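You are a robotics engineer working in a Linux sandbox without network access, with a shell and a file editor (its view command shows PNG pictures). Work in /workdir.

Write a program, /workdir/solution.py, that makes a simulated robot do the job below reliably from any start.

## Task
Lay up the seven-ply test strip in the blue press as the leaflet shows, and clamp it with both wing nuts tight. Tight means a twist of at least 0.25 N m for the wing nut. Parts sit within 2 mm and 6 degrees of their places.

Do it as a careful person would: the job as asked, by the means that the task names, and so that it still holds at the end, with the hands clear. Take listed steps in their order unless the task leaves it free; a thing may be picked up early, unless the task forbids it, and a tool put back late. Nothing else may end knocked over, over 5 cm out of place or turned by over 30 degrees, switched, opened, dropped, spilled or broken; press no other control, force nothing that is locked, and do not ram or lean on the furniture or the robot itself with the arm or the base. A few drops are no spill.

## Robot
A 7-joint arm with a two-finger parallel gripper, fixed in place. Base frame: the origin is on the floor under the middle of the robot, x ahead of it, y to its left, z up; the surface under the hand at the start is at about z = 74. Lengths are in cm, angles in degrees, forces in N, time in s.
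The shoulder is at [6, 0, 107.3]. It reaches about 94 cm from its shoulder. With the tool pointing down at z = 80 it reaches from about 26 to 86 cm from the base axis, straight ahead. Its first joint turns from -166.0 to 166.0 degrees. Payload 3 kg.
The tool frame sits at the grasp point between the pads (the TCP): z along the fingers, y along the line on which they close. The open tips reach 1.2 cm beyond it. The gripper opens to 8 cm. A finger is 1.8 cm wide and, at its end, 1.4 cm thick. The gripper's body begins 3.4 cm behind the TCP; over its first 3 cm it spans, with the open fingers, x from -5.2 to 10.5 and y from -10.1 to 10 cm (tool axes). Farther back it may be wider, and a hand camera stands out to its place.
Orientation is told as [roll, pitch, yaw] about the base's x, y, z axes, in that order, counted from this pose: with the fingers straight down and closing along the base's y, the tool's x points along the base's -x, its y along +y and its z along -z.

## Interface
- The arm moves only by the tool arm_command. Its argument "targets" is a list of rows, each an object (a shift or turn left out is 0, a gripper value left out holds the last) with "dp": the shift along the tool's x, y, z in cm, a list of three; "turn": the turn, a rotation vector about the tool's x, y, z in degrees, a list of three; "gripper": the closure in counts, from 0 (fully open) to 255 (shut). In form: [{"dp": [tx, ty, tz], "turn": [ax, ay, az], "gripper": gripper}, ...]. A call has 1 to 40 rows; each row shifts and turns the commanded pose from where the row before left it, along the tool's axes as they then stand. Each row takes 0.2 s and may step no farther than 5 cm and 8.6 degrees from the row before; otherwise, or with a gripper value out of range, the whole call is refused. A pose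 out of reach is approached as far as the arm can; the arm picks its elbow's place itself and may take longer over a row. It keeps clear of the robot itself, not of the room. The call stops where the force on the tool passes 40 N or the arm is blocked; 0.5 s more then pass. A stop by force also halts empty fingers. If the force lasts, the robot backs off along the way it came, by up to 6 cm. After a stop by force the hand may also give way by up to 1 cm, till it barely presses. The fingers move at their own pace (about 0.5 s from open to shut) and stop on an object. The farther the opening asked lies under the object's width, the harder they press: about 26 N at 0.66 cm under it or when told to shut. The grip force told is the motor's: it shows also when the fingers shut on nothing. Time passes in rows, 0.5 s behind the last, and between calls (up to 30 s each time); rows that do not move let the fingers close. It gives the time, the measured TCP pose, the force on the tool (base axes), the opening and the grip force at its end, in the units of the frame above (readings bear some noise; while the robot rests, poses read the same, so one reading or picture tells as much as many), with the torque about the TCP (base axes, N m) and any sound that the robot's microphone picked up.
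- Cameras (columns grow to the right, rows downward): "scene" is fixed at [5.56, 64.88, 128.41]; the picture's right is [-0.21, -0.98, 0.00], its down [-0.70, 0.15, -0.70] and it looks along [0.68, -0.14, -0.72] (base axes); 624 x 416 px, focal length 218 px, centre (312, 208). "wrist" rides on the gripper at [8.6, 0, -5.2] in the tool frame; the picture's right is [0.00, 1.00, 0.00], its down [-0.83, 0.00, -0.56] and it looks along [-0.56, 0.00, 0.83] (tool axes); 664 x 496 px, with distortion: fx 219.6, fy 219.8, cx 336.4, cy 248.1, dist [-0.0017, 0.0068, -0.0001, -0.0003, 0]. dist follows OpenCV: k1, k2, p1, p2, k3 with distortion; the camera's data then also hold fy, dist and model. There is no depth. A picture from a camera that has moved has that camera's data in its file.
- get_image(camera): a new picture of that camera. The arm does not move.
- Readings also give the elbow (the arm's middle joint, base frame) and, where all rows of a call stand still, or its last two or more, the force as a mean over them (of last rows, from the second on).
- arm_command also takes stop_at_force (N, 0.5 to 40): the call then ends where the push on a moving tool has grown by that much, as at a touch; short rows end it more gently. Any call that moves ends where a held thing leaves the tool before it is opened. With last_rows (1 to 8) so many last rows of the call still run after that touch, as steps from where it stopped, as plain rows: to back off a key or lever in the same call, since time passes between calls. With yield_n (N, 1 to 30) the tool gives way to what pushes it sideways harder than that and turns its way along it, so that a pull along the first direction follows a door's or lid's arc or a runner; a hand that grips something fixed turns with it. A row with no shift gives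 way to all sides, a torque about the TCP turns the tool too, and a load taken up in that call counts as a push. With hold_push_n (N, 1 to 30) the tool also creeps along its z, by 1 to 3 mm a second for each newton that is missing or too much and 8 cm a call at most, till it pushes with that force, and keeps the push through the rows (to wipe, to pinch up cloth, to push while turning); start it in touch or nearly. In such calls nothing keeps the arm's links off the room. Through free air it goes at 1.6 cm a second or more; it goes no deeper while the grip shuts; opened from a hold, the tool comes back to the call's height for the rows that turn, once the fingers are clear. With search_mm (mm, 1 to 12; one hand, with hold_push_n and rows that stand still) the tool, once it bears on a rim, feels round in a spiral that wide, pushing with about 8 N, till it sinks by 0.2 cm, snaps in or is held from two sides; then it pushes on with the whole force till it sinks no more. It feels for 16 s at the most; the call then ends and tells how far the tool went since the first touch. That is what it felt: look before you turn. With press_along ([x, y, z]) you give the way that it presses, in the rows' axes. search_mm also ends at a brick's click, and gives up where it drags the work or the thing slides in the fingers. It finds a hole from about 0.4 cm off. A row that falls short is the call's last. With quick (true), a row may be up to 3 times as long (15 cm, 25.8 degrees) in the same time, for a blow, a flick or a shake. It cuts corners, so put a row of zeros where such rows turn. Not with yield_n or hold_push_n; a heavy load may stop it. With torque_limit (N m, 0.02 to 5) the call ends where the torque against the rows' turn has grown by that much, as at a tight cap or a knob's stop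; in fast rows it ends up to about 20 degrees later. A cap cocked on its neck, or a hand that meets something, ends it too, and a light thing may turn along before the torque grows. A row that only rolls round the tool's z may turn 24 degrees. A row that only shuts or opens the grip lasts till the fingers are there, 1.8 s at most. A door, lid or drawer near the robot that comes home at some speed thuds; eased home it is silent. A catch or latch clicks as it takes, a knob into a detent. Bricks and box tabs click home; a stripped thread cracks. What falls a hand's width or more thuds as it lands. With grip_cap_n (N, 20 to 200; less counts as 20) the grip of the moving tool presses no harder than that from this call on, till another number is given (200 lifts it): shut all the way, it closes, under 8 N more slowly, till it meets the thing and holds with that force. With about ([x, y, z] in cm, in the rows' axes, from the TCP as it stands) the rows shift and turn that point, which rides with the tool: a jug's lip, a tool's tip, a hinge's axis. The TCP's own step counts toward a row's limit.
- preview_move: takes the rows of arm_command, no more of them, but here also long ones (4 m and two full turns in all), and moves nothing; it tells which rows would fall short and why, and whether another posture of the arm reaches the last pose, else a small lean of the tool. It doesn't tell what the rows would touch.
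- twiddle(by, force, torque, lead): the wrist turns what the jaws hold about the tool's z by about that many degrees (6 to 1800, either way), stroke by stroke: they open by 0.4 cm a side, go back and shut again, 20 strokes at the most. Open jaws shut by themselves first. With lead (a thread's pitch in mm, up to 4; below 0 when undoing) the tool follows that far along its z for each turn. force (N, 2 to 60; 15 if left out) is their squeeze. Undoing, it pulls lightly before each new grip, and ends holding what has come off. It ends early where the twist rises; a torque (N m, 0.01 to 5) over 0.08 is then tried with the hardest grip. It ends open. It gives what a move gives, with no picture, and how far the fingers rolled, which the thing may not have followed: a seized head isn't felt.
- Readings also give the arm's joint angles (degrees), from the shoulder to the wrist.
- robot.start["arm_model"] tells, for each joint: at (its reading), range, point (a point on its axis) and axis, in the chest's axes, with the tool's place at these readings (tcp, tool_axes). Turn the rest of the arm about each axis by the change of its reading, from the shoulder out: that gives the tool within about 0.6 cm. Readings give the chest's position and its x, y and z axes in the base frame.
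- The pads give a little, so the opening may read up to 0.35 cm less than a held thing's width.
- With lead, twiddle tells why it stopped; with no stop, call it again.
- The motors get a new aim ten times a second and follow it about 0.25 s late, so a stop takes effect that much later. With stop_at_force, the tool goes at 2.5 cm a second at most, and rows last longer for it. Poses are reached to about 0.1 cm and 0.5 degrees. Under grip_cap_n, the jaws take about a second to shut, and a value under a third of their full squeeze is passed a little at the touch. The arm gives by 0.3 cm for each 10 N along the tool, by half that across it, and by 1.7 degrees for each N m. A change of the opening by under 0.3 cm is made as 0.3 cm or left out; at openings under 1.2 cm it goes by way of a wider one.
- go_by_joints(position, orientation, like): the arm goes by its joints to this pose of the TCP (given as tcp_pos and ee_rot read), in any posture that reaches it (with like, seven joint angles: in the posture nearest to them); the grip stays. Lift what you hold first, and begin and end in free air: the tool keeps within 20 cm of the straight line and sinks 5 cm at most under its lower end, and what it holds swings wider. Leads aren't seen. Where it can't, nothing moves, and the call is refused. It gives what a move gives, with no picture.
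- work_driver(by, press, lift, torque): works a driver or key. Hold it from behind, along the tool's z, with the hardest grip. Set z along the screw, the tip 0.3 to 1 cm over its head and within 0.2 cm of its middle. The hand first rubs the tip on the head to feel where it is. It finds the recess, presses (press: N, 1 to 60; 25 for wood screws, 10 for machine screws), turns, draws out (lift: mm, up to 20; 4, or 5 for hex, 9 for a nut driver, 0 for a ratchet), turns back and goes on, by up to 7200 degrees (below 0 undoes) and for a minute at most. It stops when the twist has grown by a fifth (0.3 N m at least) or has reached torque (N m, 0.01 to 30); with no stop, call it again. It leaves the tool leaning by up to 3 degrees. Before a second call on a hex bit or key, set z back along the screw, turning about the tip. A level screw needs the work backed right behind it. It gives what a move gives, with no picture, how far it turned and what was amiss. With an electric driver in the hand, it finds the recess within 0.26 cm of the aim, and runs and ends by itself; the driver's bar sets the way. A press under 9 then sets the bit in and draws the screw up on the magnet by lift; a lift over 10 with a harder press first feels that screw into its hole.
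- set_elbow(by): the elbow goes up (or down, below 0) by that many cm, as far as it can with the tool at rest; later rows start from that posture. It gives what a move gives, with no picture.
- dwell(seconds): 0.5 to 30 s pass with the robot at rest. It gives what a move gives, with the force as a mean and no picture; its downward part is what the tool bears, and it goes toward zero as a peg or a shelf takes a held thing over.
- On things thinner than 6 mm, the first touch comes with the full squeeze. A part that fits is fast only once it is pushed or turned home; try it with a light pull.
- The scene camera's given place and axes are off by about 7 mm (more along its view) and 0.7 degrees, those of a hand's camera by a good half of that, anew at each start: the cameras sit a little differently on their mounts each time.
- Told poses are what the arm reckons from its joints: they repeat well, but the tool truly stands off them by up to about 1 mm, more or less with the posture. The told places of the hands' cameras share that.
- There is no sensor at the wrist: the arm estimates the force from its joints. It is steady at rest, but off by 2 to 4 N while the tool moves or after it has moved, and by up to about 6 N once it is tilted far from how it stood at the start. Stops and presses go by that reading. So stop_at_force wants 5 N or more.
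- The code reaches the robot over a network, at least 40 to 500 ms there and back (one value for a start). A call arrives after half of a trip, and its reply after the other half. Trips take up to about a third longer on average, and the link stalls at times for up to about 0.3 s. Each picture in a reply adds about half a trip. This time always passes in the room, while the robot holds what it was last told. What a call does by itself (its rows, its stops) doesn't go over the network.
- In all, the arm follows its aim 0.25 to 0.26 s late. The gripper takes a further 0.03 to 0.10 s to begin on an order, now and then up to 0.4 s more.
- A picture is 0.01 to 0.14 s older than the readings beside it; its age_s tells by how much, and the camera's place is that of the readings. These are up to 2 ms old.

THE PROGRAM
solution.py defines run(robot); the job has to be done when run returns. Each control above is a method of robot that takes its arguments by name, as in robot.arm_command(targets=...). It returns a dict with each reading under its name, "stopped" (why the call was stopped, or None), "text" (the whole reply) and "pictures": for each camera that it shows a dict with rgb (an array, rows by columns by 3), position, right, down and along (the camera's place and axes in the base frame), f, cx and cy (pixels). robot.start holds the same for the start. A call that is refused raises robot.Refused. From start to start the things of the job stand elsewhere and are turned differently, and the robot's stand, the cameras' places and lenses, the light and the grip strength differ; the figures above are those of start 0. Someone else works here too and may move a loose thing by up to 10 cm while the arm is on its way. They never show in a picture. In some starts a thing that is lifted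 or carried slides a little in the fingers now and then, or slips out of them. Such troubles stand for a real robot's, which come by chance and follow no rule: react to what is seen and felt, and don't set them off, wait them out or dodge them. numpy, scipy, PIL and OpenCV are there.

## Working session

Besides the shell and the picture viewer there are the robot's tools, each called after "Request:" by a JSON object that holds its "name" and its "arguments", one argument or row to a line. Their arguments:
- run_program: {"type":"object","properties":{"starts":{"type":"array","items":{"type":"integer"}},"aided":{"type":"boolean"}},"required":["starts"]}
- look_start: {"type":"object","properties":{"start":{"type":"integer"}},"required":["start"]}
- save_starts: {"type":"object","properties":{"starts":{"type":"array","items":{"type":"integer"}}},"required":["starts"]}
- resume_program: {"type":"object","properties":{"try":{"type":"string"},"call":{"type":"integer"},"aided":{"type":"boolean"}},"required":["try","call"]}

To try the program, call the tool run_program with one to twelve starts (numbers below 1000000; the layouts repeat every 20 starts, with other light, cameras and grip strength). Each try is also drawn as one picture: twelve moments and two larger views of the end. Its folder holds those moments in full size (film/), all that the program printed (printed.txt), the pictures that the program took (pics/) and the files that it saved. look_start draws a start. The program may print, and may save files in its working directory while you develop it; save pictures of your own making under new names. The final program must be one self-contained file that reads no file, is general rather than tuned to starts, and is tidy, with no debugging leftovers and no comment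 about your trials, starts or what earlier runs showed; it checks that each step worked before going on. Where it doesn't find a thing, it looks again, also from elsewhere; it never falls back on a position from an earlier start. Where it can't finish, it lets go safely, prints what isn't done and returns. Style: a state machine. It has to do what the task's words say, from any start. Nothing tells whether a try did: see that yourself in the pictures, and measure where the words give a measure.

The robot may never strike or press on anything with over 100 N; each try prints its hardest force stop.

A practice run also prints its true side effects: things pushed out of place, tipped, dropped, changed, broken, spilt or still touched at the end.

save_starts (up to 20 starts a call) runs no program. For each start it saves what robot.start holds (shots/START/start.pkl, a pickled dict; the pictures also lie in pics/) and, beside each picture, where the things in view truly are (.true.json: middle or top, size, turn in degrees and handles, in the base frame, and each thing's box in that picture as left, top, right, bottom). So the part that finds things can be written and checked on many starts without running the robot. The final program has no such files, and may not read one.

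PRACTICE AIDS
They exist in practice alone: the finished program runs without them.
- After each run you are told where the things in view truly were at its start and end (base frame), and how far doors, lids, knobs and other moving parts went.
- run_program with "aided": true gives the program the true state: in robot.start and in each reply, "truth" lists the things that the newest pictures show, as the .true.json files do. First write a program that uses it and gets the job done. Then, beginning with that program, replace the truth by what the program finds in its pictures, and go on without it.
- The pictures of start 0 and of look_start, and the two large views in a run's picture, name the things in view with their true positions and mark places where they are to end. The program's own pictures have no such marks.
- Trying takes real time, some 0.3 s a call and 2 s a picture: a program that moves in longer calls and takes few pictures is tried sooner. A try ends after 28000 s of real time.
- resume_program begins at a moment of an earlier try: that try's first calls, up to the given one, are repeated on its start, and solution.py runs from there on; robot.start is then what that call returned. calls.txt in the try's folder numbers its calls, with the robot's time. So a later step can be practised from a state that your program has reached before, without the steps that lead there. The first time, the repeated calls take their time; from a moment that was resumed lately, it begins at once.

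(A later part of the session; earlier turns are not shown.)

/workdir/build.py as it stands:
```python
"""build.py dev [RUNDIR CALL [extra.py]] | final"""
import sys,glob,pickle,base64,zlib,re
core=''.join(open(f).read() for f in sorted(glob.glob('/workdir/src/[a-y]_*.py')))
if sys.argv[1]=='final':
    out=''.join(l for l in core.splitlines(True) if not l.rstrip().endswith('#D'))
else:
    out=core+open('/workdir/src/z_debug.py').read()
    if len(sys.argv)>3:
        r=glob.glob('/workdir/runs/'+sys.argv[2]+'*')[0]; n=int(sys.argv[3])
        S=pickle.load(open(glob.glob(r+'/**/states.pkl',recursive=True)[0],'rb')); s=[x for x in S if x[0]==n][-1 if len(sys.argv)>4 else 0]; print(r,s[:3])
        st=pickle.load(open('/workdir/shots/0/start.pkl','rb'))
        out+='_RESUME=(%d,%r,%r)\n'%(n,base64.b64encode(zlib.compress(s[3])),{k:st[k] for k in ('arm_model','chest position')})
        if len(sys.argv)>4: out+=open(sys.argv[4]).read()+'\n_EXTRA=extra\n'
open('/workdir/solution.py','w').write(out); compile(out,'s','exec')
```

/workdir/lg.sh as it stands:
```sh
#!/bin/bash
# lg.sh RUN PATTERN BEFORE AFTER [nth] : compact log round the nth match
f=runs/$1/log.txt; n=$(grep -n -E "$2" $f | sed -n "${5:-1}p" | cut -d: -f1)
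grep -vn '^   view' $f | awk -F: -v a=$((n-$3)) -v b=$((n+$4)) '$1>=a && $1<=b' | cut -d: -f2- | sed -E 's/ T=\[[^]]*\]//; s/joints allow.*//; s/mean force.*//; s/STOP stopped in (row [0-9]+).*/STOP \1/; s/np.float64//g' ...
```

Request:
{"name": "run_program", "arguments": {
  "starts": [441,427,428,429,430,431,432,433,434,435]
}}

```text
start 441: the program ran to its end; ended at 1776 s after 769 calls; force stops 0; side effects: none; picture: runs/051_start441/film.png
truly, at the start (base frame, cm): face veneer middle [66.9, -2.8, 75.9], turned -34.0 degrees; crossband middle [6.1, 58.8, 76.0], turned -52.0 degrees; crossband middle [12.0, 51.8, 76.0], turned -50.0 degrees; crossband middle [18.0, 44.8, 76.0], turned -51.0 degrees; core veneer middle [71.3, 4.1, 75.9], turned -32.0 degrees; crossband middle [12.4, 64.2, 76.0], turned -47.0 degrees; crossband middle [18.3, 57.2, 76.0], turned -49.0 degrees; crossband middle [24.3, 50.2, 76.0], turned -49.0 degrees; core veneer middle [80.3, 17.8, 75.9], turned -33.0 degrees; crossband middle [18.7, 69.6, 76.0], turned -52.0 degrees; crossband middle [24.7, 62.6, 76.0], turned -51.0 degrees; crossband middle [30.6, 55.6, 76.0], turned -48.0 degrees; face veneer middle [75.6, 11.1, 75.9], turned -33.0 degrees; pressure plate middle [40.2, 23.2, 74.5], turned -44.0 degrees; clamp beam middle [45.9, 29.2, 75.5], turned -50.0 degrees; wing nut middle [37.9, 50.4, 75.3], turned -11.0 degrees
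truly, at the end (base frame, cm): face veneer middle [52.7, 37.2, 75.9], turned -45.0 degrees; crossband middle [47.7, 42.1, 76.9], turned -45.0 degrees; crossband middle [52.6, 37.2, 76.3], turned -45.0 degrees; crossband middle [47.7, 42.2, 76.3], turned -45.0 degrees; crossband middle [52.6, 37.2, 76.9], turned -45.0 degrees; core veneer middle [52.7, 37.1, 77.2], turned -45.0 degrees; face veneer middle [52.7, 37.2, 77.9], turned -45.0 degrees; pressure plate middle [52.7, 37.2, 78.5], turned -45.0 degrees; clamp beam middle [52.7, 37.1, 80.5], turned -45.0 degrees; thick washer middle [42.9, 46.9, 82.3], turned -59.0 degrees; wing nut middle [42.9, 46.9, 83.8], turned 41.0 degrees; wing nut middle [62.4, 27.3, 83.7], turned 66.0 degrees; nut board middle [32.5, 70.0, 74.8], turned -44.0 degrees; leaflet middle [74.7, 50.5, 87.3], turned -46.0 degrees; wide stick board middle [18.3, 57.2, 74.9], turned -50.0 degrees
Done: the strip is clamped, with twists of 0.57 and 0.77 N m.

start 427: the program ran to its end; ended at 1392 s after 714 calls; force stops 0; side effects: none; picture: runs/051_start427/film.png
truly, at the start (base frame, cm): face veneer middle [66.7, 2.0, 75.9], turned -38.0 degrees; crossband middle [2.1, 56.8, 76.0], turned -52.0 degrees; crossband middle [8.0, 49.7, 76.0], turned -50.0 degrees; crossband middle [14.0, 42.7, 76.0], turned -51.0 degrees; core veneer middle [71.6, 8.6, 75.9], turned -37.0 degrees; crossband middle [8.4, 62.1, 76.0], turned -47.0 degrees; crossband middle [14.3, 55.1, 76.0], turned -49.0 degrees; crossband middle [20.3, 48.1, 76.0], turned -50.0 degrees; core veneer middle [81.6, 21.6, 75.9], turned -38.0 degrees; crossband middle [14.7, 67.5, 76.0], turned -52.0 degrees; crossband middle [20.7, 60.5,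 76.0], turned -51.0 degrees; crossband middle [26.6, 53.5, 76.0], turned -48.0 degrees; face veneer middle [76.4, 15.2, 75.9], turned -38.0 degrees; pressure plate middle [36.4, 18.2, 74.5], turned -42.0 degrees; clamp beam middle [35.8, 31.7, 75.5], turned -46.0 degrees; thick washer middle [19.0, 80.3, 75.8], turned -52.0 degrees
truly, at the end (base frame, cm): face veneer middle [45.6, 37.2, 75.9], turned -45.0 degrees; crossband middle [40.6, 42.1, 76.9], turned -45.0 degrees; crossband middle [45.6, 37.2, 76.3], turned -45.0 degrees; crossband middle [40.6, 42.2, 76.3], turned -45.0 degrees; core veneer middle [45.6, 37.1, 76.6], turned -45.0 degrees; crossband middle [40.6, 42.2, 77.6], turned -45.0 degrees; crossband middle [45.5, 37.2, 76.9], turned -45.0 degrees; crossband middle [50.6, 32.1, 76.3], turned 135.0 degrees; core veneer middle [45.6, 37.1, 77.2], turned -45.0 degrees; crossband middle [45.5, 37.2, 77.6], turned -45.0 degrees; crossband middle [50.6, 32.1, 76.9], turned -45.0 degrees; face veneer middle [45.6, 37.2, 77.9], turned -45.0 degrees; pressure plate middle [45.6, 37.1, 78.5], turned -45.0 degrees; clamp beam middle [45.7, 37.1, 80.5], turned -45.0 degrees; thick washer middle [35.9, 46.9, 82.3], turned -66.0 degrees; wing nut middle [35.9, 46.9, 83.7], turned 66.0 degrees
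Done: the strip is clamped, with twists of 0.59 and 0.67 N m.

start 428: the program ran to its end; ended at 1600 s after 784 calls; force stops 0; side effects: none; picture: runs/051_start428/film.png
truly, at the start (base frame, cm): face veneer middle [48.3, 11.8, 75.9], turned -57.0 degrees; crossband middle [-4.2, 60.2, 76.0], turned -45.0 degrees; crossband middle [2.6, 54.0, 76.0], turned -43.0 degrees; crossband middle [9.4, 47.7, 76.0], turned -44.0 degrees; core veneer middle [55.0, 16.5, 75.9], turned -55.0 degrees; crossband middle [1.4, 66.3, 76.0], turned -40.0 degrees; crossband middle [8.2, 60.1, 76.0], turned -42.0 degrees; crossband middle [15.0, 53.9, 76.0], turned -42.0 degrees; core veneer middle [68.7, 25.5, 75.9], turned -56.0 degrees; crossband middle [7.0, 72.4, 76.0], turned -45.0 degrees; crossband middle [13.8, 66.2, 76.0], turned -44.0 degrees; crossband middle [20.6, 60.0, 76.0], turned -41.0 degrees; face veneer middle [61.7, 21.2, 75.9], turned -56.0 degrees; pressure plate middle [25.4, 31.2, 74.5], turned 139.0 degrees; clamp beam middle [30.2, 36.4, 75.5], turned -44.0 degrees; thick washer middle [13.6, 79.5, 75.8], turned -46.0 degrees
truly, at the end (base frame, cm): face veneer middle [38.6, 44.2, 75.9], turned -45.0 degrees; crossband middle [33.6, 49.2, 76.9], turned -45.0 degrees; crossband middle [38.5, 44.3, 76.3], turned -45.0 degrees; crossband middle [33.6, 49.2, 76.3], turned -45.0 degrees; core veneer middle [38.6, 44.2, 76.6], turned -45.0 degrees; crossband middle [33.5, 49.2, 77.6], turned -45.0 degrees; core veneer middle [38.6, 44.2, 77.2], turned -45.0 degrees; crossband middle [43.6, 39.2, 77.5], turned 135.0 degrees; crossband middle [38.5, 44.3, 77.6], turned -45.0 degrees; face veneer middle [38.6, 44.2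, 77.9], turned -45.0 degrees; pressure plate middle [38.6, 44.2, 78.5], turned 135.0 degrees; clamp beam middle [38.6, 44.2, 80.5], turned -45.0 degrees; thick washer middle [28.9, 54.0, 82.2], turned -61.0 degrees; wing nut middle [28.8, 53.9, 83.7], turned -128.0 degrees; nut board middle [20.5, 72.3, 74.8], turned -46.0 degrees; wide stick board middle [8.2, 60.1, 74.9], turned -42.0 degrees
Setback: the wing nut has slipped.
Setback: the move was stopped: stopped in row 6: the held thing left the tool; the commanded pose is now the measured one.
Done: the strip is clamped, with twists of 0.57 and 0.62 N m.

start 429: the program ran to its end; ended at 1797 s after 823 calls; force stops 0; side effects: none; picture: runs/051_start429/film.png
truly, at the start (base frame, cm): face veneer middle [66.6, 7.5, 75.9], turned -52.0 degrees; crossband middle [1.7, 54.7, 76.0], turned -43.0 degrees; crossband middle [8.7, 48.7, 76.0], turned -41.0 degrees; crossband middle [15.7, 42.8, 76.0], turned -42.0 degrees; core veneer middle [72.9, 12.8, 75.9], turned -50.0 degrees; crossband middle [7.0, 61.0, 76.0], turned -38.0 degrees; crossband middle [14.0, 55.0, 76.0], turned -40.0 degrees; crossband middle [21.0, 49.1, 76.0], turned -40.0 degrees; core veneer middle [85.7, 23.0, 75.9], turned -51.0 degrees; crossband middle [12.4, 67.3, 76.0], turned -43.0 degrees; crossband middle [19.4, 61.4, 76.0], turned -42.0 degrees; crossband middle [26.4, 55.4, 76.0], turned -39.0 degrees; face veneer middle [79.2, 18.1, 75.9], turned -51.0 degrees; pressure plate middle [57.6, 40.0, 74.5], turned -51.0 degrees; clamp beam middle [34.1, 27.3, 75.5], turned -58.0 degrees; wing nut middle [44.0, 52.4, 75.0], turned 15.0 degrees
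truly, at the end (base frame, cm): face veneer middle [45.7, 37.1, 75.9], turned -45.0 degrees; crossband middle [40.6, 42.2, 76.9], turned -45.0 degrees; crossband middle [45.6, 37.2, 76.3], turned -45.0 degrees; crossband middle [40.6, 42.2, 76.3], turned -45.0 degrees; core veneer middle [45.6, 37.2, 76.6], turned -45.0 degrees; crossband middle [40.6, 42.1, 77.6], turned -45.0 degrees; core veneer middle [45.6, 37.1, 77.2], turned -45.0 degrees; crossband middle [45.5, 37.2, 77.6], turned -45.0 degrees; face veneer middle [45.6, 37.1, 77.9], turned -45.0 degrees; pressure plate middle [45.6, 37.1, 78.5], turned -45.0 degrees; clamp beam middle [45.6, 37.1, 80.5], turned -45.0 degrees; thick washer middle [35.9, 46.9, 82.2], turned -59.0 degrees; wing nut middle [35.9, 46.9, 83.7], turned -134.0 degrees; wing nut middle [55.4, 27.4, 83.7], turned 77.0 degrees; leaflet middle [62.2, 57.7, 87.3], turned -43.0 degrees; wide stick board middle [14.0, 55.0, 74.9], turned -40.0 degrees
Done: the strip is clamped, with twists of 0.60 and 0.75 N m.

start 430: the program ran to its end; ended at 1390 s after 728 calls; force stops 0; side effects: none; picture: runs/051_start430/film.png
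truly, at the start (base frame, cm): face veneer middle [54.7, 11.0, 75.9], turned -57.0 degrees; crossband middle [-1.5, 64.4, 76.0], turned -41.0 degrees; crossband middle [5.7, 58.6, 76.0], turned -39.0 degrees; crossband middle [12.9, 52.8, 76.0], turned -40.0 degrees; core veneer middle [61.5, 15.6, 75.9], turned -56.0 degrees; crossband middle [3.7, 70.8, 76.0], turned -36.0 degrees; crossband middle [10.9, 65.1, 76.0], turned -38.0 degrees; crossband middle [18.1, 59.3, 76.0], turned -39.0 degrees; core veneer middle [75.3, 24.6, 75.9], turned -57.0 degrees; crossband middle [8.9, 77.3, 76.0], turned -41.0 degrees; crossband middle [16.1, 71.5, 76.0], turned -40.0 degrees; crossband middle [23.3, 65.8, 76.0], turned -37.0 degrees; face veneer middle [68.3, 20.3, 75.9], turned -57.0 degrees; pressure plate middle [30.5, 34.6, 74.5], turned -51.0 degrees; clamp beam middle [38.0, 37.8, 75.5], turned -45.0 degrees; thick washer middle [17.9, 83.1, 75.8], turned -47.0 degrees
truly, at the end (base frame, cm): face veneer middle [45.6, 44.3, 75.9], turned -45.0 degrees; crossband middle [40.6, 49.2, 76.9], turned -45.0 degrees; crossband middle [45.6, 44.3, 76.3], turned -45.0 degrees; crossband middle [40.6, 49.2, 76.3], turned -45.0 degrees; core veneer middle [45.6, 44.2, 76.6], turned -45.0 degrees; crossband middle [40.6, 49.2, 77.6], turned -45.0 degrees; crossband middle [45.6, 44.3, 76.9], turned -45.0 degrees; crossband middle [50.6, 39.2, 76.3], turned 135.0 degrees; crossband middle [50.6, 39.2, 77.5], turned 135.0 degrees; crossband middle [45.6, 44.3, 77.6], turned -45.0 degrees; crossband middle [50.6, 39.2, 76.9], turned 135.0 degrees; face veneer middle [45.7, 44.2, 77.9], turned -45.0 degrees; pressure plate middle [45.6, 44.2, 78.5], turned -45.0 degrees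; clamp beam middle [45.7, 44.2, 80.5], turned -45.0 degrees; thick washer middle [35.9, 54.0, 82.3], turned -62.0 degrees; wing nut middle [35.9, 53.9, 83.7], turned 62.0 degrees
Done: the strip is clamped, with twists of 0.58 and 0.71 N m.

start 431: the program ran to its end; ended at 1408 s after 707 calls; force stops 0; side effects: none; picture: runs/051_start431/film.png
truly, at the start (base frame, cm): face veneer middle [58.5, -1.0, 75.9], turned -46.0 degrees; crossband middle [1.8, 54.3, 76.0], turned -49.0 degrees; crossband middle [8.1, 47.6, 76.0], turned -47.0 degrees; crossband middle [14.4, 40.9, 76.0], turned -48.0 degrees; core veneer middle [64.2, 4.9, 75.9], turned -44.0 degrees; crossband middle [7.9, 60.0, 76.0], turned -45.0 degrees; crossband middle [14.2, 53.3, 76.0], turned -46.0 degrees; crossband middle [20.4, 46.5, 76.0], turned -47.0 degrees; core veneer middle [75.9, 16.4, 75.9], turned -45.0 degrees; crossband middle [14.0, 65.7, 76.0], turned -49.0 degrees; crossband middle [20.2, 58.9, 76.0], turned -49.0 degrees; crossband middle [26.5, 52.2, 76.0], turned -45.0 degrees; face veneer middle [69.9, 10.8, 75.9], turned -45.0 degrees; pressure plate middle [40.2, 16.2, 74.5], turned -52.0 degrees; clamp beam middle [38.2, 29.2, 75.5], turned -46.0 degrees; thick washer middle [15.2, 77.3, 75.8], turned -37.0 degrees
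truly, at the end (base frame, cm): face veneer middle [45.7, 37.1, 75.9], turned -45.0 degrees; crossband middle [40.6, 42.1, 76.9], turned -45.0 degrees; crossband middle [45.6, 37.2, 76.3], turned -45.0 degrees; crossband middle [40.6, 42.2, 76.3], turned -45.0 degrees; core veneer middle [45.6, 37.2, 76.6], turned -45.0 degrees; crossband middle [40.6, 42.1, 77.6], turned -45.0 degrees; crossband middle [45.5, 37.2, 76.9], turned -45.0 degrees; crossband middle [50.6, 32.1, 76.3], turned 135.0 degrees; core veneer middle [45.6, 37.2, 77.2], turned -45.0 degrees; crossband middle [50.6, 32.1, 77.5], turned 135.0 degrees; crossband middle [45.5, 37.2, 77.6], turned -45.0 degrees; crossband middle [50.6, 32.1, 76.9], turned -45.0 degrees; face veneer middle [45.6, 37.1, 77.9], turned -45.0 degrees; pressure plate middle [45.6, 37.2, 78.5], turned -45.0 degrees; clamp beam middle [45.7, 37.1, 80.5], turned -45.0 degrees; thick washer middle [35.9, 46.9, 82.2], turned -52.0 degrees
Done: the strip is clamped, with twists of 0.75 and 0.66 N m.

start 432: the program ran to its end; ended at 1506 s after 734 calls; force stops 0; side effects: none; picture: runs/051_start432/film.png
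truly, at the start (base frame, cm): face veneer middle [53.5, 7.6, 75.9], turned -49.0 degrees; crossband middle [3.2, 62.7, 76.0], turned -49.0 degrees; crossband middle [9.5, 56.0, 76.0], turned -47.0 degrees; crossband middle [15.8, 49.3, 76.0], turned -48.0 degrees; core veneer middle [59.5, 13.2, 75.9], turned -47.0 degrees; crossband middle [9.3, 68.4, 76.0], turned -44.0 degrees; crossband middle [15.6, 61.6, 76.0], turned -46.0 degrees; crossband middle [21.8, 54.9, 76.0], turned -47.0 degrees; core veneer middle [71.8, 24.1, 75.9], turned -48.0 degrees; crossband middle [15.3, 74.0, 76.0], turned -49.0 degrees; crossband middle [21.6, 67.3, 76.0], turned -48.0 degrees; crossband middle [27.9, 60.6, 76.0], turned -45.0 degrees; face veneer middle [65.5, 18.8, 75.9], turned -48.0 degrees; pressure plate middle [36.2, 26.3, 74.5], turned -49.0 degrees; clamp beam middle [38.5, 36.2, 75.5], turned -44.0 degrees; thick washer middle [25.9, 82.7, 75.8], turned -24.0 degrees
truly, at the end (base frame, cm): face veneer middle [45.7, 44.2, 75.9], turned -45.0 degrees; crossband middle [40.6, 49.2, 76.9], turned -45.0 degrees; crossband middle [45.6, 44.3, 76.3], turned -45.0 degrees; crossband middle [40.6, 49.2, 76.3], turned -45.0 degrees; core veneer middle [45.6, 44.2, 76.6], turned -45.0 degrees; crossband middle [45.6, 44.3, 76.9], turned -45.0 degrees; core veneer middle [45.7, 44.2, 77.2], turned -45.0 degrees; crossband middle [45.6, 44.3, 77.6], turned -45.0 degrees; face veneer middle [45.7, 44.2, 77.9], turned -45.0 degrees; pressure plate middle [45.7, 44.1, 78.5], turned -45.0 degrees; clamp beam middle [45.7, 44.2, 80.5], turned -45.0 degrees; thick washer middle [55.3, 34.4, 82.2], turned -71.0 degrees; thick washer middle [35.9, 54.0, 82.2], turned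 -44.0 degrees; wing nut middle [35.9, 53.9, 83.7], turned 41.0 degrees; wing nut middle [55.4, 34.4, 83.7], turned 168.0 degrees; wide stick board middle [15.6, 61.6, 74.9], turned -47.0 degrees
Done: the strip is clamped, with twists of 0.79 and 0.70 N m.

start 433: the program ran to its end; ended at 1811 s after 816 calls; force stops 0; side effects: none; picture: runs/051_start433/film.png
truly, at the start (base frame, cm): face veneer middle [61.8, -1.9, 75.9], turned -64.0 degrees; crossband middle [3.1, 54.0, 76.0], turned -51.0 degrees; crossband middle [9.2, 47.1, 76.0], turned -49.0 degrees; crossband middle [15.3, 40.2, 76.0], turned -50.0 degrees; core veneer middle [69.1, 1.9, 75.9], turned -63.0 degrees; crossband middle [9.4, 59.5, 76.0], turned -46.0 degrees; crossband middle [15.4, 52.6, 76.0], turned -48.0 degrees; crossband middle [21.5, 45.7, 76.0], turned -49.0 degrees; core veneer middle [83.8, 9.1, 75.9], turned -64.0 degrees; crossband middle [15.6, 65.0, 76.0], turned -51.0 degrees; crossband middle [21.7, 58.1, 76.0], turned -50.0 degrees; crossband middle [27.7, 51.2, 76.0], turned -47.0 degrees; face veneer middle [76.3, 5.7, 75.9], turned -64.0 degrees; pressure plate middle [41.3, 13.8, 74.5], turned -39.0 degrees; clamp beam middle [40.0, 28.1, 75.5], turned -42.0 degrees; thick washer middle [20.3, 74.0, 75.8], turned -32.0 degrees
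truly, at the end (base frame, cm): face veneer middle [49.2, 33.6, 75.9], turned -45.0 degrees; pressure plate middle [49.2, 33.6, 78.5], turned -45.0 degrees; clamp beam middle [49.1, 33.6, 80.5], turned -45.0 degrees; thick washer middle [39.4, 43.4, 82.2], turned -47.0 degrees; wing nut middle [39.4, 43.3, 83.7], turned 21.0 degrees; wide stick board middle [15.4, 52.6, 74.9], turned -49.0 degrees; leaflet middle [70.0, 51.4, 87.3], turned -51.0 degrees; nut board middle [28.9, 68.8, 74.8], turned -32.0 degrees
Setback: the wing nut is not where it was.
Setback: the move was stopped: stopped in row 6: the held thing left the tool; the commanded pose is now the measured one.
Done: the strip is clamped, with twists of 0.77 and 0.68 N m.

start 434: the program ran to its end; ended at 1617 s after 725 calls; force stops 0; side effects: none; picture: runs/051_start434/film.png
truly, at the start (base frame, cm): face veneer middle [55.0, 4.4, 75.9], turned -51.0 degrees; crossband middle [-1.0, 55.9, 76.0], turned -43.0 degrees; crossband middle [6.0, 50.0, 76.0], turned -40.0 degrees; crossband middle [13.0, 44.1, 76.0], turned -41.0 degrees; core veneer middle [61.2, 9.7, 75.9], turned -49.0 degrees; crossband middle [4.3, 62.3, 76.0], turned -38.0 degrees; crossband middle [11.4, 56.3, 76.0], turned -40.0 degrees; crossband middle [18.4, 50.4, 76.0], turned -40.0 degrees; core veneer middle [73.8, 20.2, 75.9], turned -50.0 degrees; crossband middle [9.7, 68.6, 76.0], turned -43.0 degrees; crossband middle [16.7, 62.7, 76.0], turned -42.0 degrees; crossband middle [23.7, 56.8, 76.0], turned -38.0 degrees; face veneer middle [67.4, 15.2, 75.9], turned -50.0 degrees; pressure plate middle [29.6, 22.5, 74.5], turned -51.0 degrees; clamp beam middle [35.7, 28.4, 75.5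], turned 131.0 degrees; thick washer middle [15.9, 78.1, 75.8], turned -45.0 degrees
truly, at the end (base frame, cm): face veneer middle [42.1, 40.7, 75.9], turned -45.0 degrees; crossband middle [37.1, 45.7, 76.9], turned -45.0 degrees; crossband middle [42.0, 40.8, 76.3], turned -45.0 degrees; crossband middle [37.1, 45.7, 76.3], turned -45.0 degrees; core veneer middle [42.0, 40.6, 76.6], turned -45.0 degrees; crossband middle [37.1, 45.7, 77.6], turned 135.0 degrees; crossband middle [42.0, 40.7, 76.9], turned -45.0 degrees; crossband middle [47.1, 35.7, 76.3], turned 135.0 degrees; core veneer middle [42.0, 40.7, 77.2], turned -45.0 degrees; crossband middle [47.1, 35.7, 77.5], turned 135.0 degrees; crossband middle [42.0, 40.7, 77.6], turned -45.0 degrees; crossband middle [47.1, 35.6, 76.9], turned -45.0 degrees; face veneer middle [42.0, 40.7, 77.9], turned -45.0 degrees; pressure plate middle [42.1, 40.7, 78.5], turned -45.0 degrees; clamp beam middle [42.1, 40.7, 80.5], turned 135.0 degrees; thick washer middle [32.3, 50.4, 82.3], turned -61.0 degrees
Setback: the move was stopped: the held thing left the tool; the commanded pose is now the measured one.
Done: the strip is clamped, with twists of 0.56 and 0.56 N m.

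start 435: the program ran to its end; ended at 1550 s after 764 calls; force stops 1, the hardest at 40 N; side effects: none; picture: runs/051_start435/film.png
truly, at the start (base frame, cm): face veneer middle [61.2, 8.3, 75.9], turned -55.0 degrees; crossband middle [-0.2, 60.2, 76.0], turned -47.0 degrees; crossband middle [6.4, 53.8, 76.0], turned -44.0 degrees; crossband middle [13.0, 47.4, 76.0], turned -45.0 degrees; core veneer middle [67.8, 13.1, 75.9], turned -54.0 degrees; crossband middle [5.5, 66.2, 76.0], turned -42.0 degrees; crossband middle [12.1, 59.7, 76.0], turned -44.0 degrees; crossband middle [18.7, 53.3, 76.0], turned -44.0 degrees; core veneer middle [81.2, 22.6, 75.9], turned -55.0 degrees; crossband middle [11.3, 72.1, 76.0], turned -47.0 degrees; crossband middle [17.9, 65.7, 76.0], turned -46.0 degrees; crossband middle [24.5, 59.3, 76.0], turned -43.0 degrees; face veneer middle [74.4, 18.1, 75.9], turned -55.0 degrees; pressure plate middle [26.9, 30.1, 74.5], turned 136.0 degrees; clamp beam middle [33.7, 37.6, 75.5], turned -46.0 degrees; thick washer middle [15.9, 78.1, 75.8], turned -45.0 degrees
truly, at the end (base frame, cm): pressure plate middle [42.1, 40.7, 78.5], turned 135.0 degrees; clamp beam middle [42.2, 40.6, 80.5], turned -45.0 degrees; thick washer middle [32.4, 50.4, 82.2], turned -61.0 degrees; wing nut middle [51.8, 30.9, 83.7], turned -111.0 degrees; wing nut middle [32.3, 50.4, 83.7], turned 4.0 degrees; wide stick board middle [12.1, 59.7, 74.9], turned -44.0 degrees; nut board middle [23.0, 71.1, 74.8], turned -45.0 degrees; leaflet middle [64.2, 60.4, 87.3], turned -45.0 degrees
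Setback: the move was stopped: stopped in row 3: the force on the tool passed its limit at 40 N (the readings are from after the stop); the commanded pose is now the measured one.
Done: the strip is clamped, with twists of 0.60 and 0.83 N m.
```

View /workdir/runs/051_start435/film.png

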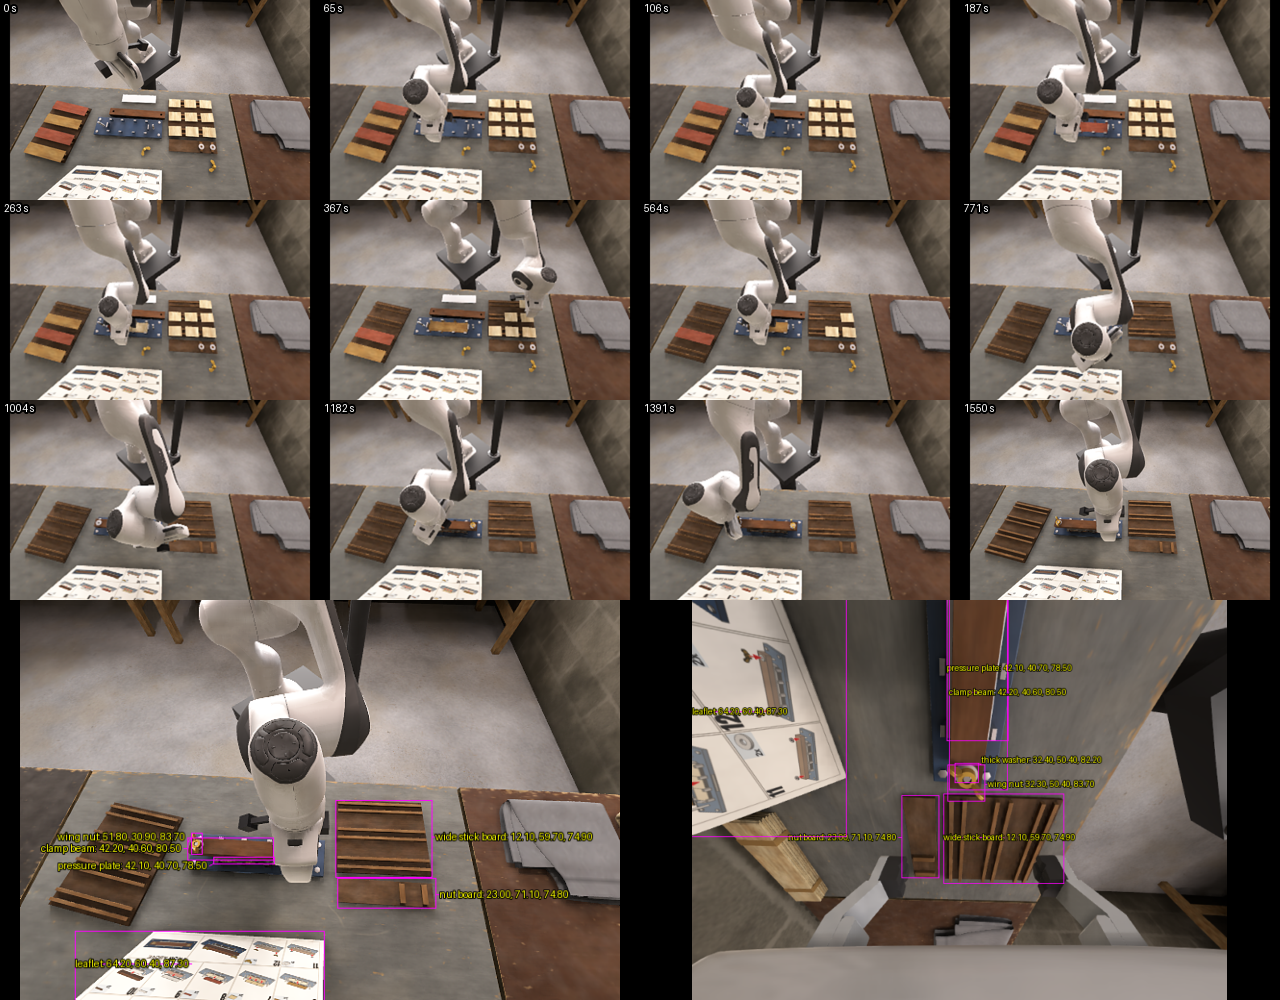

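```bash
cd /workdir; ls runs/051_start435; cat runs/051_start435/printed.txt; grep -n dwell runs/051_start435/calls.txt; n=$(grep -n dwell runs/051_start435/calls.txt | head -1 | cut -d: -f1); sed -n "$((n-14)),$((n+25))p" runs/051_start435/calls.txt | tr '\n' ';'
```

```text
calls.txt
film
film.png
pics
printed.txt
solution.py
Setback: the move was stopped: stopped in row 3: the force on the tool passed its limit at 40 N (the readings are from after the stop); the commanded pose is now the measured one.
Done: the strip is clamped, with twists of 0.60 and 0.83 N m.
229:229 468.4 s dwell
215 442.5 s get_image;216 445.4 s arm_command;217 446.9 s arm_command;218 448.8 s arm_command;219 453.3 s go_by_joints;220 453.5 s get_image;221 455.1 s arm_command;222 457.4 s arm_command;223 459.9 s arm_command;224 461.0 s arm_command;225 462.6 s arm_command;226 464.9 s arm_command;227 466.0 s arm_command;228 467.2 s arm_command;229 468.4 s dwell;230 469.9 s arm_command;231 471.0 s arm_command;232 472.8 s go_by_joints;233 473.0 s get_image;234 476.0 s go_by_joints;235 476.1 s get_image;236 479.1 s go_by_joints;237 479.3 s get_image;238 489.9 s go_by_joints;239 491.0 s arm_command;240 491.2 s get_image;241 492.6 s arm_command;242 492.8 s get_image;243 495.6 s arm_command;244 497.2 s arm_command;245 498.9 s arm_command;246 500.0 s go_by_joints;247 500.1 s get_image;248 501.7 s arm_command;249 503.9 s arm_command;250 506.5 s arm_command;251 507.6 s arm_command;252 508.5 s arm_command;253 510.1 s arm_command;254 512.0 s arm_command;
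```

```bash
cd /workdir && cat > solution.py <<'E'
def run(robot):
    s = robot.start
    print({k: s[k] for k in ('tcp_pos','ee_rot','wrist_force','gripper_width','stopped')})
E
```

```text
(no output)
```

Request:
{"name": "resume_program", "arguments": {
  "try": "051_start435",
  "call": 228
}}

```text
start 435: the program ran to its end; ended at 467 s after 0 calls; force stops 1, the hardest at 40 N; side effects: none; picture: runs/052_start435/film.png
truly, at the start (base frame, cm): face veneer middle [61.2, 8.3, 75.9], turned -55.0 degrees; crossband middle [-0.2, 60.2, 76.0], turned -47.0 degrees; crossband middle [6.4, 53.8, 76.0], turned -44.0 degrees; crossband middle [13.0, 47.4, 76.0], turned -45.0 degrees; core veneer middle [67.8, 13.1, 75.9], turned -54.0 degrees; crossband middle [5.5, 66.2, 76.0], turned -42.0 degrees; crossband middle [12.1, 59.7, 76.0], turned -44.0 degrees; crossband middle [18.7, 53.3, 76.0], turned -44.0 degrees; core veneer middle [81.2, 22.6, 75.9], turned -55.0 degrees; crossband middle [11.3, 72.1, 76.0], turned -47.0 degrees; crossband middle [17.9, 65.7, 76.0], turned -46.0 degrees; crossband middle [24.5, 59.3, 76.0], turned -43.0 degrees; face veneer middle [74.4, 18.1, 75.9], turned -55.0 degrees; pressure plate middle [26.9, 30.1, 74.5], turned 136.0 degrees; clamp beam middle [33.7, 37.6, 75.5], turned -46.0 degrees; thick washer middle [15.9, 78.1, 75.8], turned -45.0 degrees
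truly, at the end (base frame, cm): crossband middle [37.0, 45.6, 76.9], turned -45.0 degrees; core veneer middle [42.1, 40.7, 76.6], turned -45.0 degrees; crossband middle [5.5, 66.2, 76.0], turned -42.0 degrees; crossband middle [42.0, 40.7, 76.9], turned -45.0 degrees; core veneer middle [81.2, 22.6, 75.9], turned -55.0 degrees; crossband middle [11.3, 72.1, 76.0], turned -47.0 degrees; crossband middle [17.9, 65.7, 76.0], turned -46.0 degrees; crossband middle [45.9, 36.8, 77.1], turned 136.0 degrees; face veneer middle [74.4, 18.1, 75.9], turned -55.0 degrees; pressure plate middle [26.9, 30.1, 74.5], turned 136.0 degrees; clamp beam middle [33.7, 37.6, 75.5], turned -46.0 degrees; thick washer middle [15.9, 78.1, 75.8], turned -45.0 degrees; thick washer middle [20.0, 74.0, 75.8], turned -45.0 degrees; wing nut middle [22.8, 83.6, 75.0], turned 27.0 degrees; wing nut middle [42.8, 56.0, 75.0], turned -180.0 degrees; leaflet middle [64.2, 60.4, 87.3], turned -45.0 degrees
{'tcp_pos': [47.87, 34.72, 79.91], 'ee_rot': [-0.2, 0.2, -45.2], 'wrist_force': [-0.4, 2.5, 0.4], 'gripper_width': 6.16, 'stopped': 'stopped in row 3: the force on the tool passed its limit at 40 N (the readings are from after the stop); the commanded pose is now the measured one'}
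```

```bash
cd /workdir && python build.py dev && ls runs/051_start435/pics | wc -l && ls runs/051_start435/pics | head -80 | tr '\n' ' '
```

```text
228
000_scene.json 000_scene.png 000_wrist.json 000_wrist.png 003_wrist.json 003_wrist.png 006_wrist.json 006_wrist.png 008_wrist.json 008_wrist.png 011_wrist.json 011_wrist.png 013_wrist.json 013_wrist.png 016_wrist.json 016_wrist.png 018_wrist.json 018_wrist.png 021_wrist.json 021_wrist.png 023_wrist.json 023_wrist.png 026_wrist.json 026_wrist.png 028_wrist.json 028_wrist.png 063_wrist.json 063_wrist.png 065_wrist.json 065_wrist.png 068_wrist.json 068_wrist.png 072_wrist.json 072_wrist.png 074_wrist.json 074_wrist.png 080_wrist.json 080_wrist.png 095_wrist.json 095_wrist.png 097_wrist.json 097_wrist.png 103_wrist.json 103_wrist.png 121_wrist.json 121_wrist.png 123_wrist.json 123_wrist.png 129_wrist.json 129_wrist.png 147_wrist.json 147_wrist.png 149_wrist.json 149_wrist.png 155_wrist.json 155_wrist.png 174_wrist.json 174_wrist.png 176_wrist.json 176_wrist.png 181_wrist.json 181_wrist.png 195_wrist.json 195_wrist.png 197_wrist.json 197_wrist.png 203_wrist.json 203_wrist.png 220_wrist.json 220_wrist.png 222_wrist.json 222_wrist.png 228_wrist.json 228_wrist.png 246_wrist.json 246_wrist.png 248_wrist.json 248_wrist.png 253_wrist.json 253_wrist.png 
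```

Request:
{"name": "run_program", "arguments": {
  "starts": [435]
}}

```text
start 435: the program ran to its end; ended at 2047 s after 1023 calls; force stops 2, the hardest at 40 N; side effects: none; picture: runs/053_start435/film.png
truly, at the start (base frame, cm): face veneer middle [61.2, 8.3, 75.9], turned -55.0 degrees; crossband middle [-0.2, 60.2, 76.0], turned -47.0 degrees; crossband middle [6.4, 53.8, 76.0], turned -44.0 degrees; crossband middle [13.0, 47.4, 76.0], turned -45.0 degrees; core veneer middle [67.8, 13.1, 75.9], turned -54.0 degrees; crossband middle [5.5, 66.2, 76.0], turned -42.0 degrees; crossband middle [12.1, 59.7, 76.0], turned -44.0 degrees; crossband middle [18.7, 53.3, 76.0], turned -44.0 degrees; core veneer middle [81.2, 22.6, 75.9], turned -55.0 degrees; crossband middle [11.3, 72.1, 76.0], turned -47.0 degrees; crossband middle [17.9, 65.7, 76.0], turned -46.0 degrees; crossband middle [24.5, 59.3, 76.0], turned -43.0 degrees; face veneer middle [74.4, 18.1, 75.9], turned -55.0 degrees; pressure plate middle [26.9, 30.1, 74.5], turned 136.0 degrees; clamp beam middle [33.7, 37.6, 75.5], turned -46.0 degrees; thick washer middle [15.9, 78.1, 75.8], turned -45.0 degrees
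truly, at the end (base frame, cm): core veneer middle [42.2, 40.7, 76.6], turned -45.0 degrees; core veneer middle [42.1, 40.7, 77.2], turned -45.0 degrees; crossband middle [42.0, 40.7, 77.6], turned -45.0 degrees; face veneer middle [42.1, 40.7, 77.9], turned -45.0 degrees; pressure plate middle [42.1, 40.6, 78.5], turned 135.0 degrees; clamp beam middle [42.1, 40.6, 80.5], turned -45.0 degrees; thick washer middle [32.3, 50.4, 82.2], turned -60.0 degrees; wing nut middle [51.8, 30.9, 83.7], turned -119.0 degrees; wing nut middle [32.3, 50.4, 83.7], turned 24.0 degrees; wide stick board middle [12.1, 59.7, 74.9], turned -44.0 degrees; nut board middle [23.0, 71.1, 74.8], turned -45.0 degrees; leaflet middle [64.2, 60.4, 87.3], turned -45.0 degrees
Setback: the move was stopped: stopped in row 4: the force on the tool passed its limit at 40 N (the readings are from after the stop); the commanded pose is now the measured one.
Setback: no crossband can be taken.
Setback: the crossband 3 of ply 2 does not lie right.
Setback: the grip missed the crossband.
Setback: the crossband 3 of ply 2 does not lie right.
Setback: the crossband 3 of ply 2 does not lie right.
Setback: no crossband can be taken.
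Setback: the crossband 3 of ply 2 does not lie right.
Setback: the crossband 3 of ply 2 does not go in.
Setback: the crossband 3 of ply 2 does not go in.
Setback: the crossband 3 of ply 2 does not go in.
Setback: the crossband 2 of ply 6 does not lie right.
Setback: no crossband can be taken.
Setback: no crossband can be taken.
Done: the strip is clamped, with twists of 0.65 and 0.60 N m.
laid 19 t 2046.7 ['the move was stopped: stopped in row 4: the force on the too', 'no crossband can be taken', 'the crossband 3 of ply 2 does not lie right', 'the grip missed the crossband', 'the crossband 3 of ply 2 does not lie right', 'the crossband 3 of ply 2 does not lie right', 'no crossband can be taken', 'the crossband 3 of ply 2 does not lie right', 'the crossband 3 of ply 2 does not go in', 'the crossband 3 of ply 2 does not go in', 'the crossband 3 of ply 2 does not go in', 'the crossband 2 of ply 6 does not lie right', 'no crossband can be taken', 'no crossband can be taken']
```

```bash
cd /workdir && grep -nE "gauge|press \[|seat \[|TROUBLE|butted|at stop|let go|sound " runs/053_start435/log.txt | grep -v "==" | cut -c1-150 | head -60; W=170 ./lg.sh 053_start435 'TROUBLE' 32 3 1
```

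```text
60:  seat [-0.49 -0.35 -1.86 -0.23  0.    0.08] press [ 42.03  40.57  75.8    0.08  -0.03 134.97] [(210, 0.86), (249, 0.96), (210, 0.88), (343, 0.88),
61:  press [ 42.03  40.57  75.79   0.09  -0.02 134.96] [(150, 0.84), (209, 0.97), (150, 0.87), (209, 0.89), (0, 0)]
70:  sound 0.02
82:  gauge 1 -0.062 1.336
92:  gauge 0 -0.075 1.916
151:  let go [ 0.03  0.01  0.97 -0.    0.04  0.06]
161:  sound -0.03
188:  let go [ 6.69  0.05  1.33 -0.1   0.19 -0.01]
193:  butted [ 7.12  0.04  1.34 -0.1   0.29 -0.31]
203:  sound -0.04
231:  let go [-0.33  0.02  1.36  0.   -0.07  0.05]
236:  butted [ 0.25  0.04  1.32 -0.    0.03 -0.15]
246:  sound -0.04
273:  let go [  -6.63   -0.03    1.33   -0.16   -0.   -179.77]
276:  at stop [  -7.46    0.02    1.31   -0.16   -0.16 -179.97]
280:  butted [  -8.16    0.01    1.3    -0.31   -0.   -179.87]
284:  TROUBLE the move was stopped: stopped in row 4: the force on the tool passed its limit at 40 N (the readings are from after the stop); the comma
309:  TROUBLE no crossband can be taken
355:  let go [-6.64 -0.01  1.15  0.2   0.24  0.21]
358:  at stop [-7.09 -0.01  1.17  0.2   0.14  0.21]
363:  butted [-7.09 -0.    0.94  0.2   0.04  0.41]
373:  sound 0.29
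375:  TROUBLE the crossband 3 of ply 2 does not lie right
413:  TROUBLE the grip missed the crossband
460:  let go [-6.65 -0.04  1.2   0.13  0.03 -0.05]
463:  at stop [-7.07 -0.01  1.17  0.13  0.03 -0.05]
468:  butted [-7.12 -0.03  0.6  -0.37 -0.17  0.12]
478:  sound 0.32
480:  TROUBLE the crossband 3 of ply 2 does not lie right
527:  let go [-6.61  0.04  1.11  0.06  0.19  0.11]
530:  at stop [-7.11  0.02  1.12  0.06  0.19  0.21]
535:  butted [-7.12  0.03  0.63  0.06  0.19  0.11]
545:  sound 0.32
547:  TROUBLE the crossband 3 of ply 2 does not lie right
571:  TROUBLE no crossband can be taken
617:  let go [-6.68 -0.    1.18 -0.03  0.09  0.02]
620:  at stop [-7.07 -0.03  1.19 -0.13  0.09  0.05]
625:  butted [-7.09 -0.03  0.84  0.45 -0.11  0.18]
635:  sound 0.31
637:  TROUBLE the crossband 3 of ply 2 does not lie right
721:  let go [-6.64 -0.08  3.85 -0.4   0.04  0.24]
722:  TROUBLE the crossband 3 of ply 2 does not go in
734:  let go [-6.67  0.02  3.89 -0.    0.12  0.24]
735:  TROUBLE the crossband 3 of ply 2 does not go in
747:  let go [-6.69  0.02  3.87 -0.    0.05  0.24]
748:  TROUBLE the crossband 3 of ply 2 does not go in
786:  let go [-6.66  0.    1.4   0.1   0.32 -0.16]
789:  at stop [-7.   -0.01  1.43  0.1   0.22 -0.06]
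793:  butted [-7.01 -0.02  1.42  0.1  -0.08 -0.16]
803:  sound -0.03
830:  let go [ 0.01 -0.01  1.61 -0.1  -0.21 -0.07]
840:  sound -0.05
868:  let go [ 6.63  0.    1.96  0.2   0.11 -0.18]
873:  butted [ 7.1   0.03  1.96  0.2   0.2  -0.48]
883:  sound -0.04
910:  let go [-0.31 -0.05  1.89 -0.1   0.04 -0.05]
915:  butted [ 0.22  0.02  1.91 -0.1   0.14 -0.15]
925:  sound -0.05
952:  let go [-6.63  0.01  2.04  0.1   0.   -0.26]
955:  at stop [-7.14 -0.02  2.02  0.1   0.   -0.26]
   #122 go_ t=269 p=[16.7, 55.2, 87.58] r=[-0.2, 0.2, 135.2] F=[1.2, 0.3, -0.2] w=0.00 g=32  
   #123 arm t=270 p=[16.75, 55.16, 87.61] r=[-0.2, 0.2, 135.2] F=[0.8, 1.0, -1.1] w=6.60 g=0  
  locate [ 16.71  55.19  76.16   0.01   0.02 135.42] 0.7206349206349206 [(15, 0.73), (21, 0.71), (0, 0), (21, 0.71), (0, 0)]
   #125 arm t=272 p=[16.71, 55.21, 79.93] r=[0.1, -0.1, 135.7] F=[-1.0, 0.9, 1.5] w=6.60 g=0  
  locate [ 16.71  55.23  76.09   0.28   1.53 135.48] 0.707936507936508 [(30, 0.77), (42, 0.67), (0, 0), (42, 0.69), (0, 0)]
== grasp [3 laid] after call 126 t=272 cpu=65
   #127 arm t=275 p=[16.74, 55.26, 76.36] r=[0.0, -0.2, 135.6] F=[0.0, 0.3, -1.3] w=6.60 g=0  
   #128 arm t=276 p=[16.73, 55.26, 76.38] r=[0.0, -0.2, 135.6] F=[-0.2, 0.3, -1.2] w=5.06 g=41  
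   #129 arm t=278 p=[16.64, 55.21, 87.59] r=[0.1, -0.2, 135.6] F=[0.5, 2.7, 0.1] w=5.06 g=42  
== carry [3 laid] after call 129 t=278 cpu=65
   #130 go_ t=283 p=[47.13, 35.52, 87.53] r=[0.0, -0.3, -44.8] F=[-1.1, 4.1, 0.6] w=5.06 g=42  
  in hand [ 0.41  0.    0.15 -0.01 18.66 -0.  ] 0.56 [(15, 0.73), (0, 0), (26, 0.38), (0, 0), (0, 0)]
== lay [3 laid] after call 131 t=283 cpu=65
   #132 arm t=285 p=[46.86, 35.88, 80.69] r=[0.1, -0.3, -44.7] F=[-0.1, 0.2, 0.4] w=5.06 g=42  
   #133 arm t=287 p=[46.84, 35.88, 77.44] r=[0.0, -0.3, -44.7] F=[1.3, 1.2, -0.6] w=5.06 g=42  
  let go [  -6.63   -0.03    1.33   -0.16   -0.   -179.77]
== butt [3 laid] after call 133 t=287 cpu=65
   #134 arm t=290 p=[47.39, 35.26, 77.42] r=[0.1, -0.3, -44.9] F=[0.4, 2.6, -0.6] w=5.06 g=42  
  at stop [  -7.46    0.02    1.31   -0.16   -0.16 -179.97]
   #135 arm t=291 p=[47.39, 35.26, 77.42] r=[0.0, -0.3, -44.8] F=[0.0, 1.7, -0.5] w=5.57 g=0  
   #136 arm t=292 p=[47.4, 35.27, 77.42] r=[0.0, -0.3, -44.8] F=[0.0, 1.8, -0.5] w=5.06 g=42  
   #137 arm t=295 p=[47.89, 34.77, 77.41] r=[0.0, -0.4, -44.8] F=[-2.0, 3.2, 0.9] w=5.06 g=42  
  butted [  -8.16    0.01    1.3    -0.31   -0.   -179.87]
== release [3 laid] after call 137 t=295 cpu=65
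   #138 arm t=296 p=[47.89, 34.76, 77.4] r=[0.0, -0.5, -44.8] F=[-1.9, 2.5, 0.4] w=6.16 g=0  
   #139 arm t=298 p=[47.88, 34.7, 80.0] r=[0.1, -0.2, -45.0] F=[-1.6, 1.8, 1.8] w=6.16 g=0 STOP row 4
  TROUBLE the move was stopped: stopped in row 4: the force on the tool passed its limit at 40 N (the readings are from after the stop); the commanded pose is now the mea
== recover [3 laid] after call 139 t=298 cpu=65
   #140 dwe t=299 p=[47.85, 34.68, 79.95] r=[0.0, -0.2, -44.9] F=[-1.3, 0.9, 1.4] w=6.16 g=0  
   #141 arm t=300 p=[47.8, 34.66, 87.52] r=[0.0, -0.2, -44.8] F=[0.2, 1.2, -0.4] w=6.16 g=0  
```

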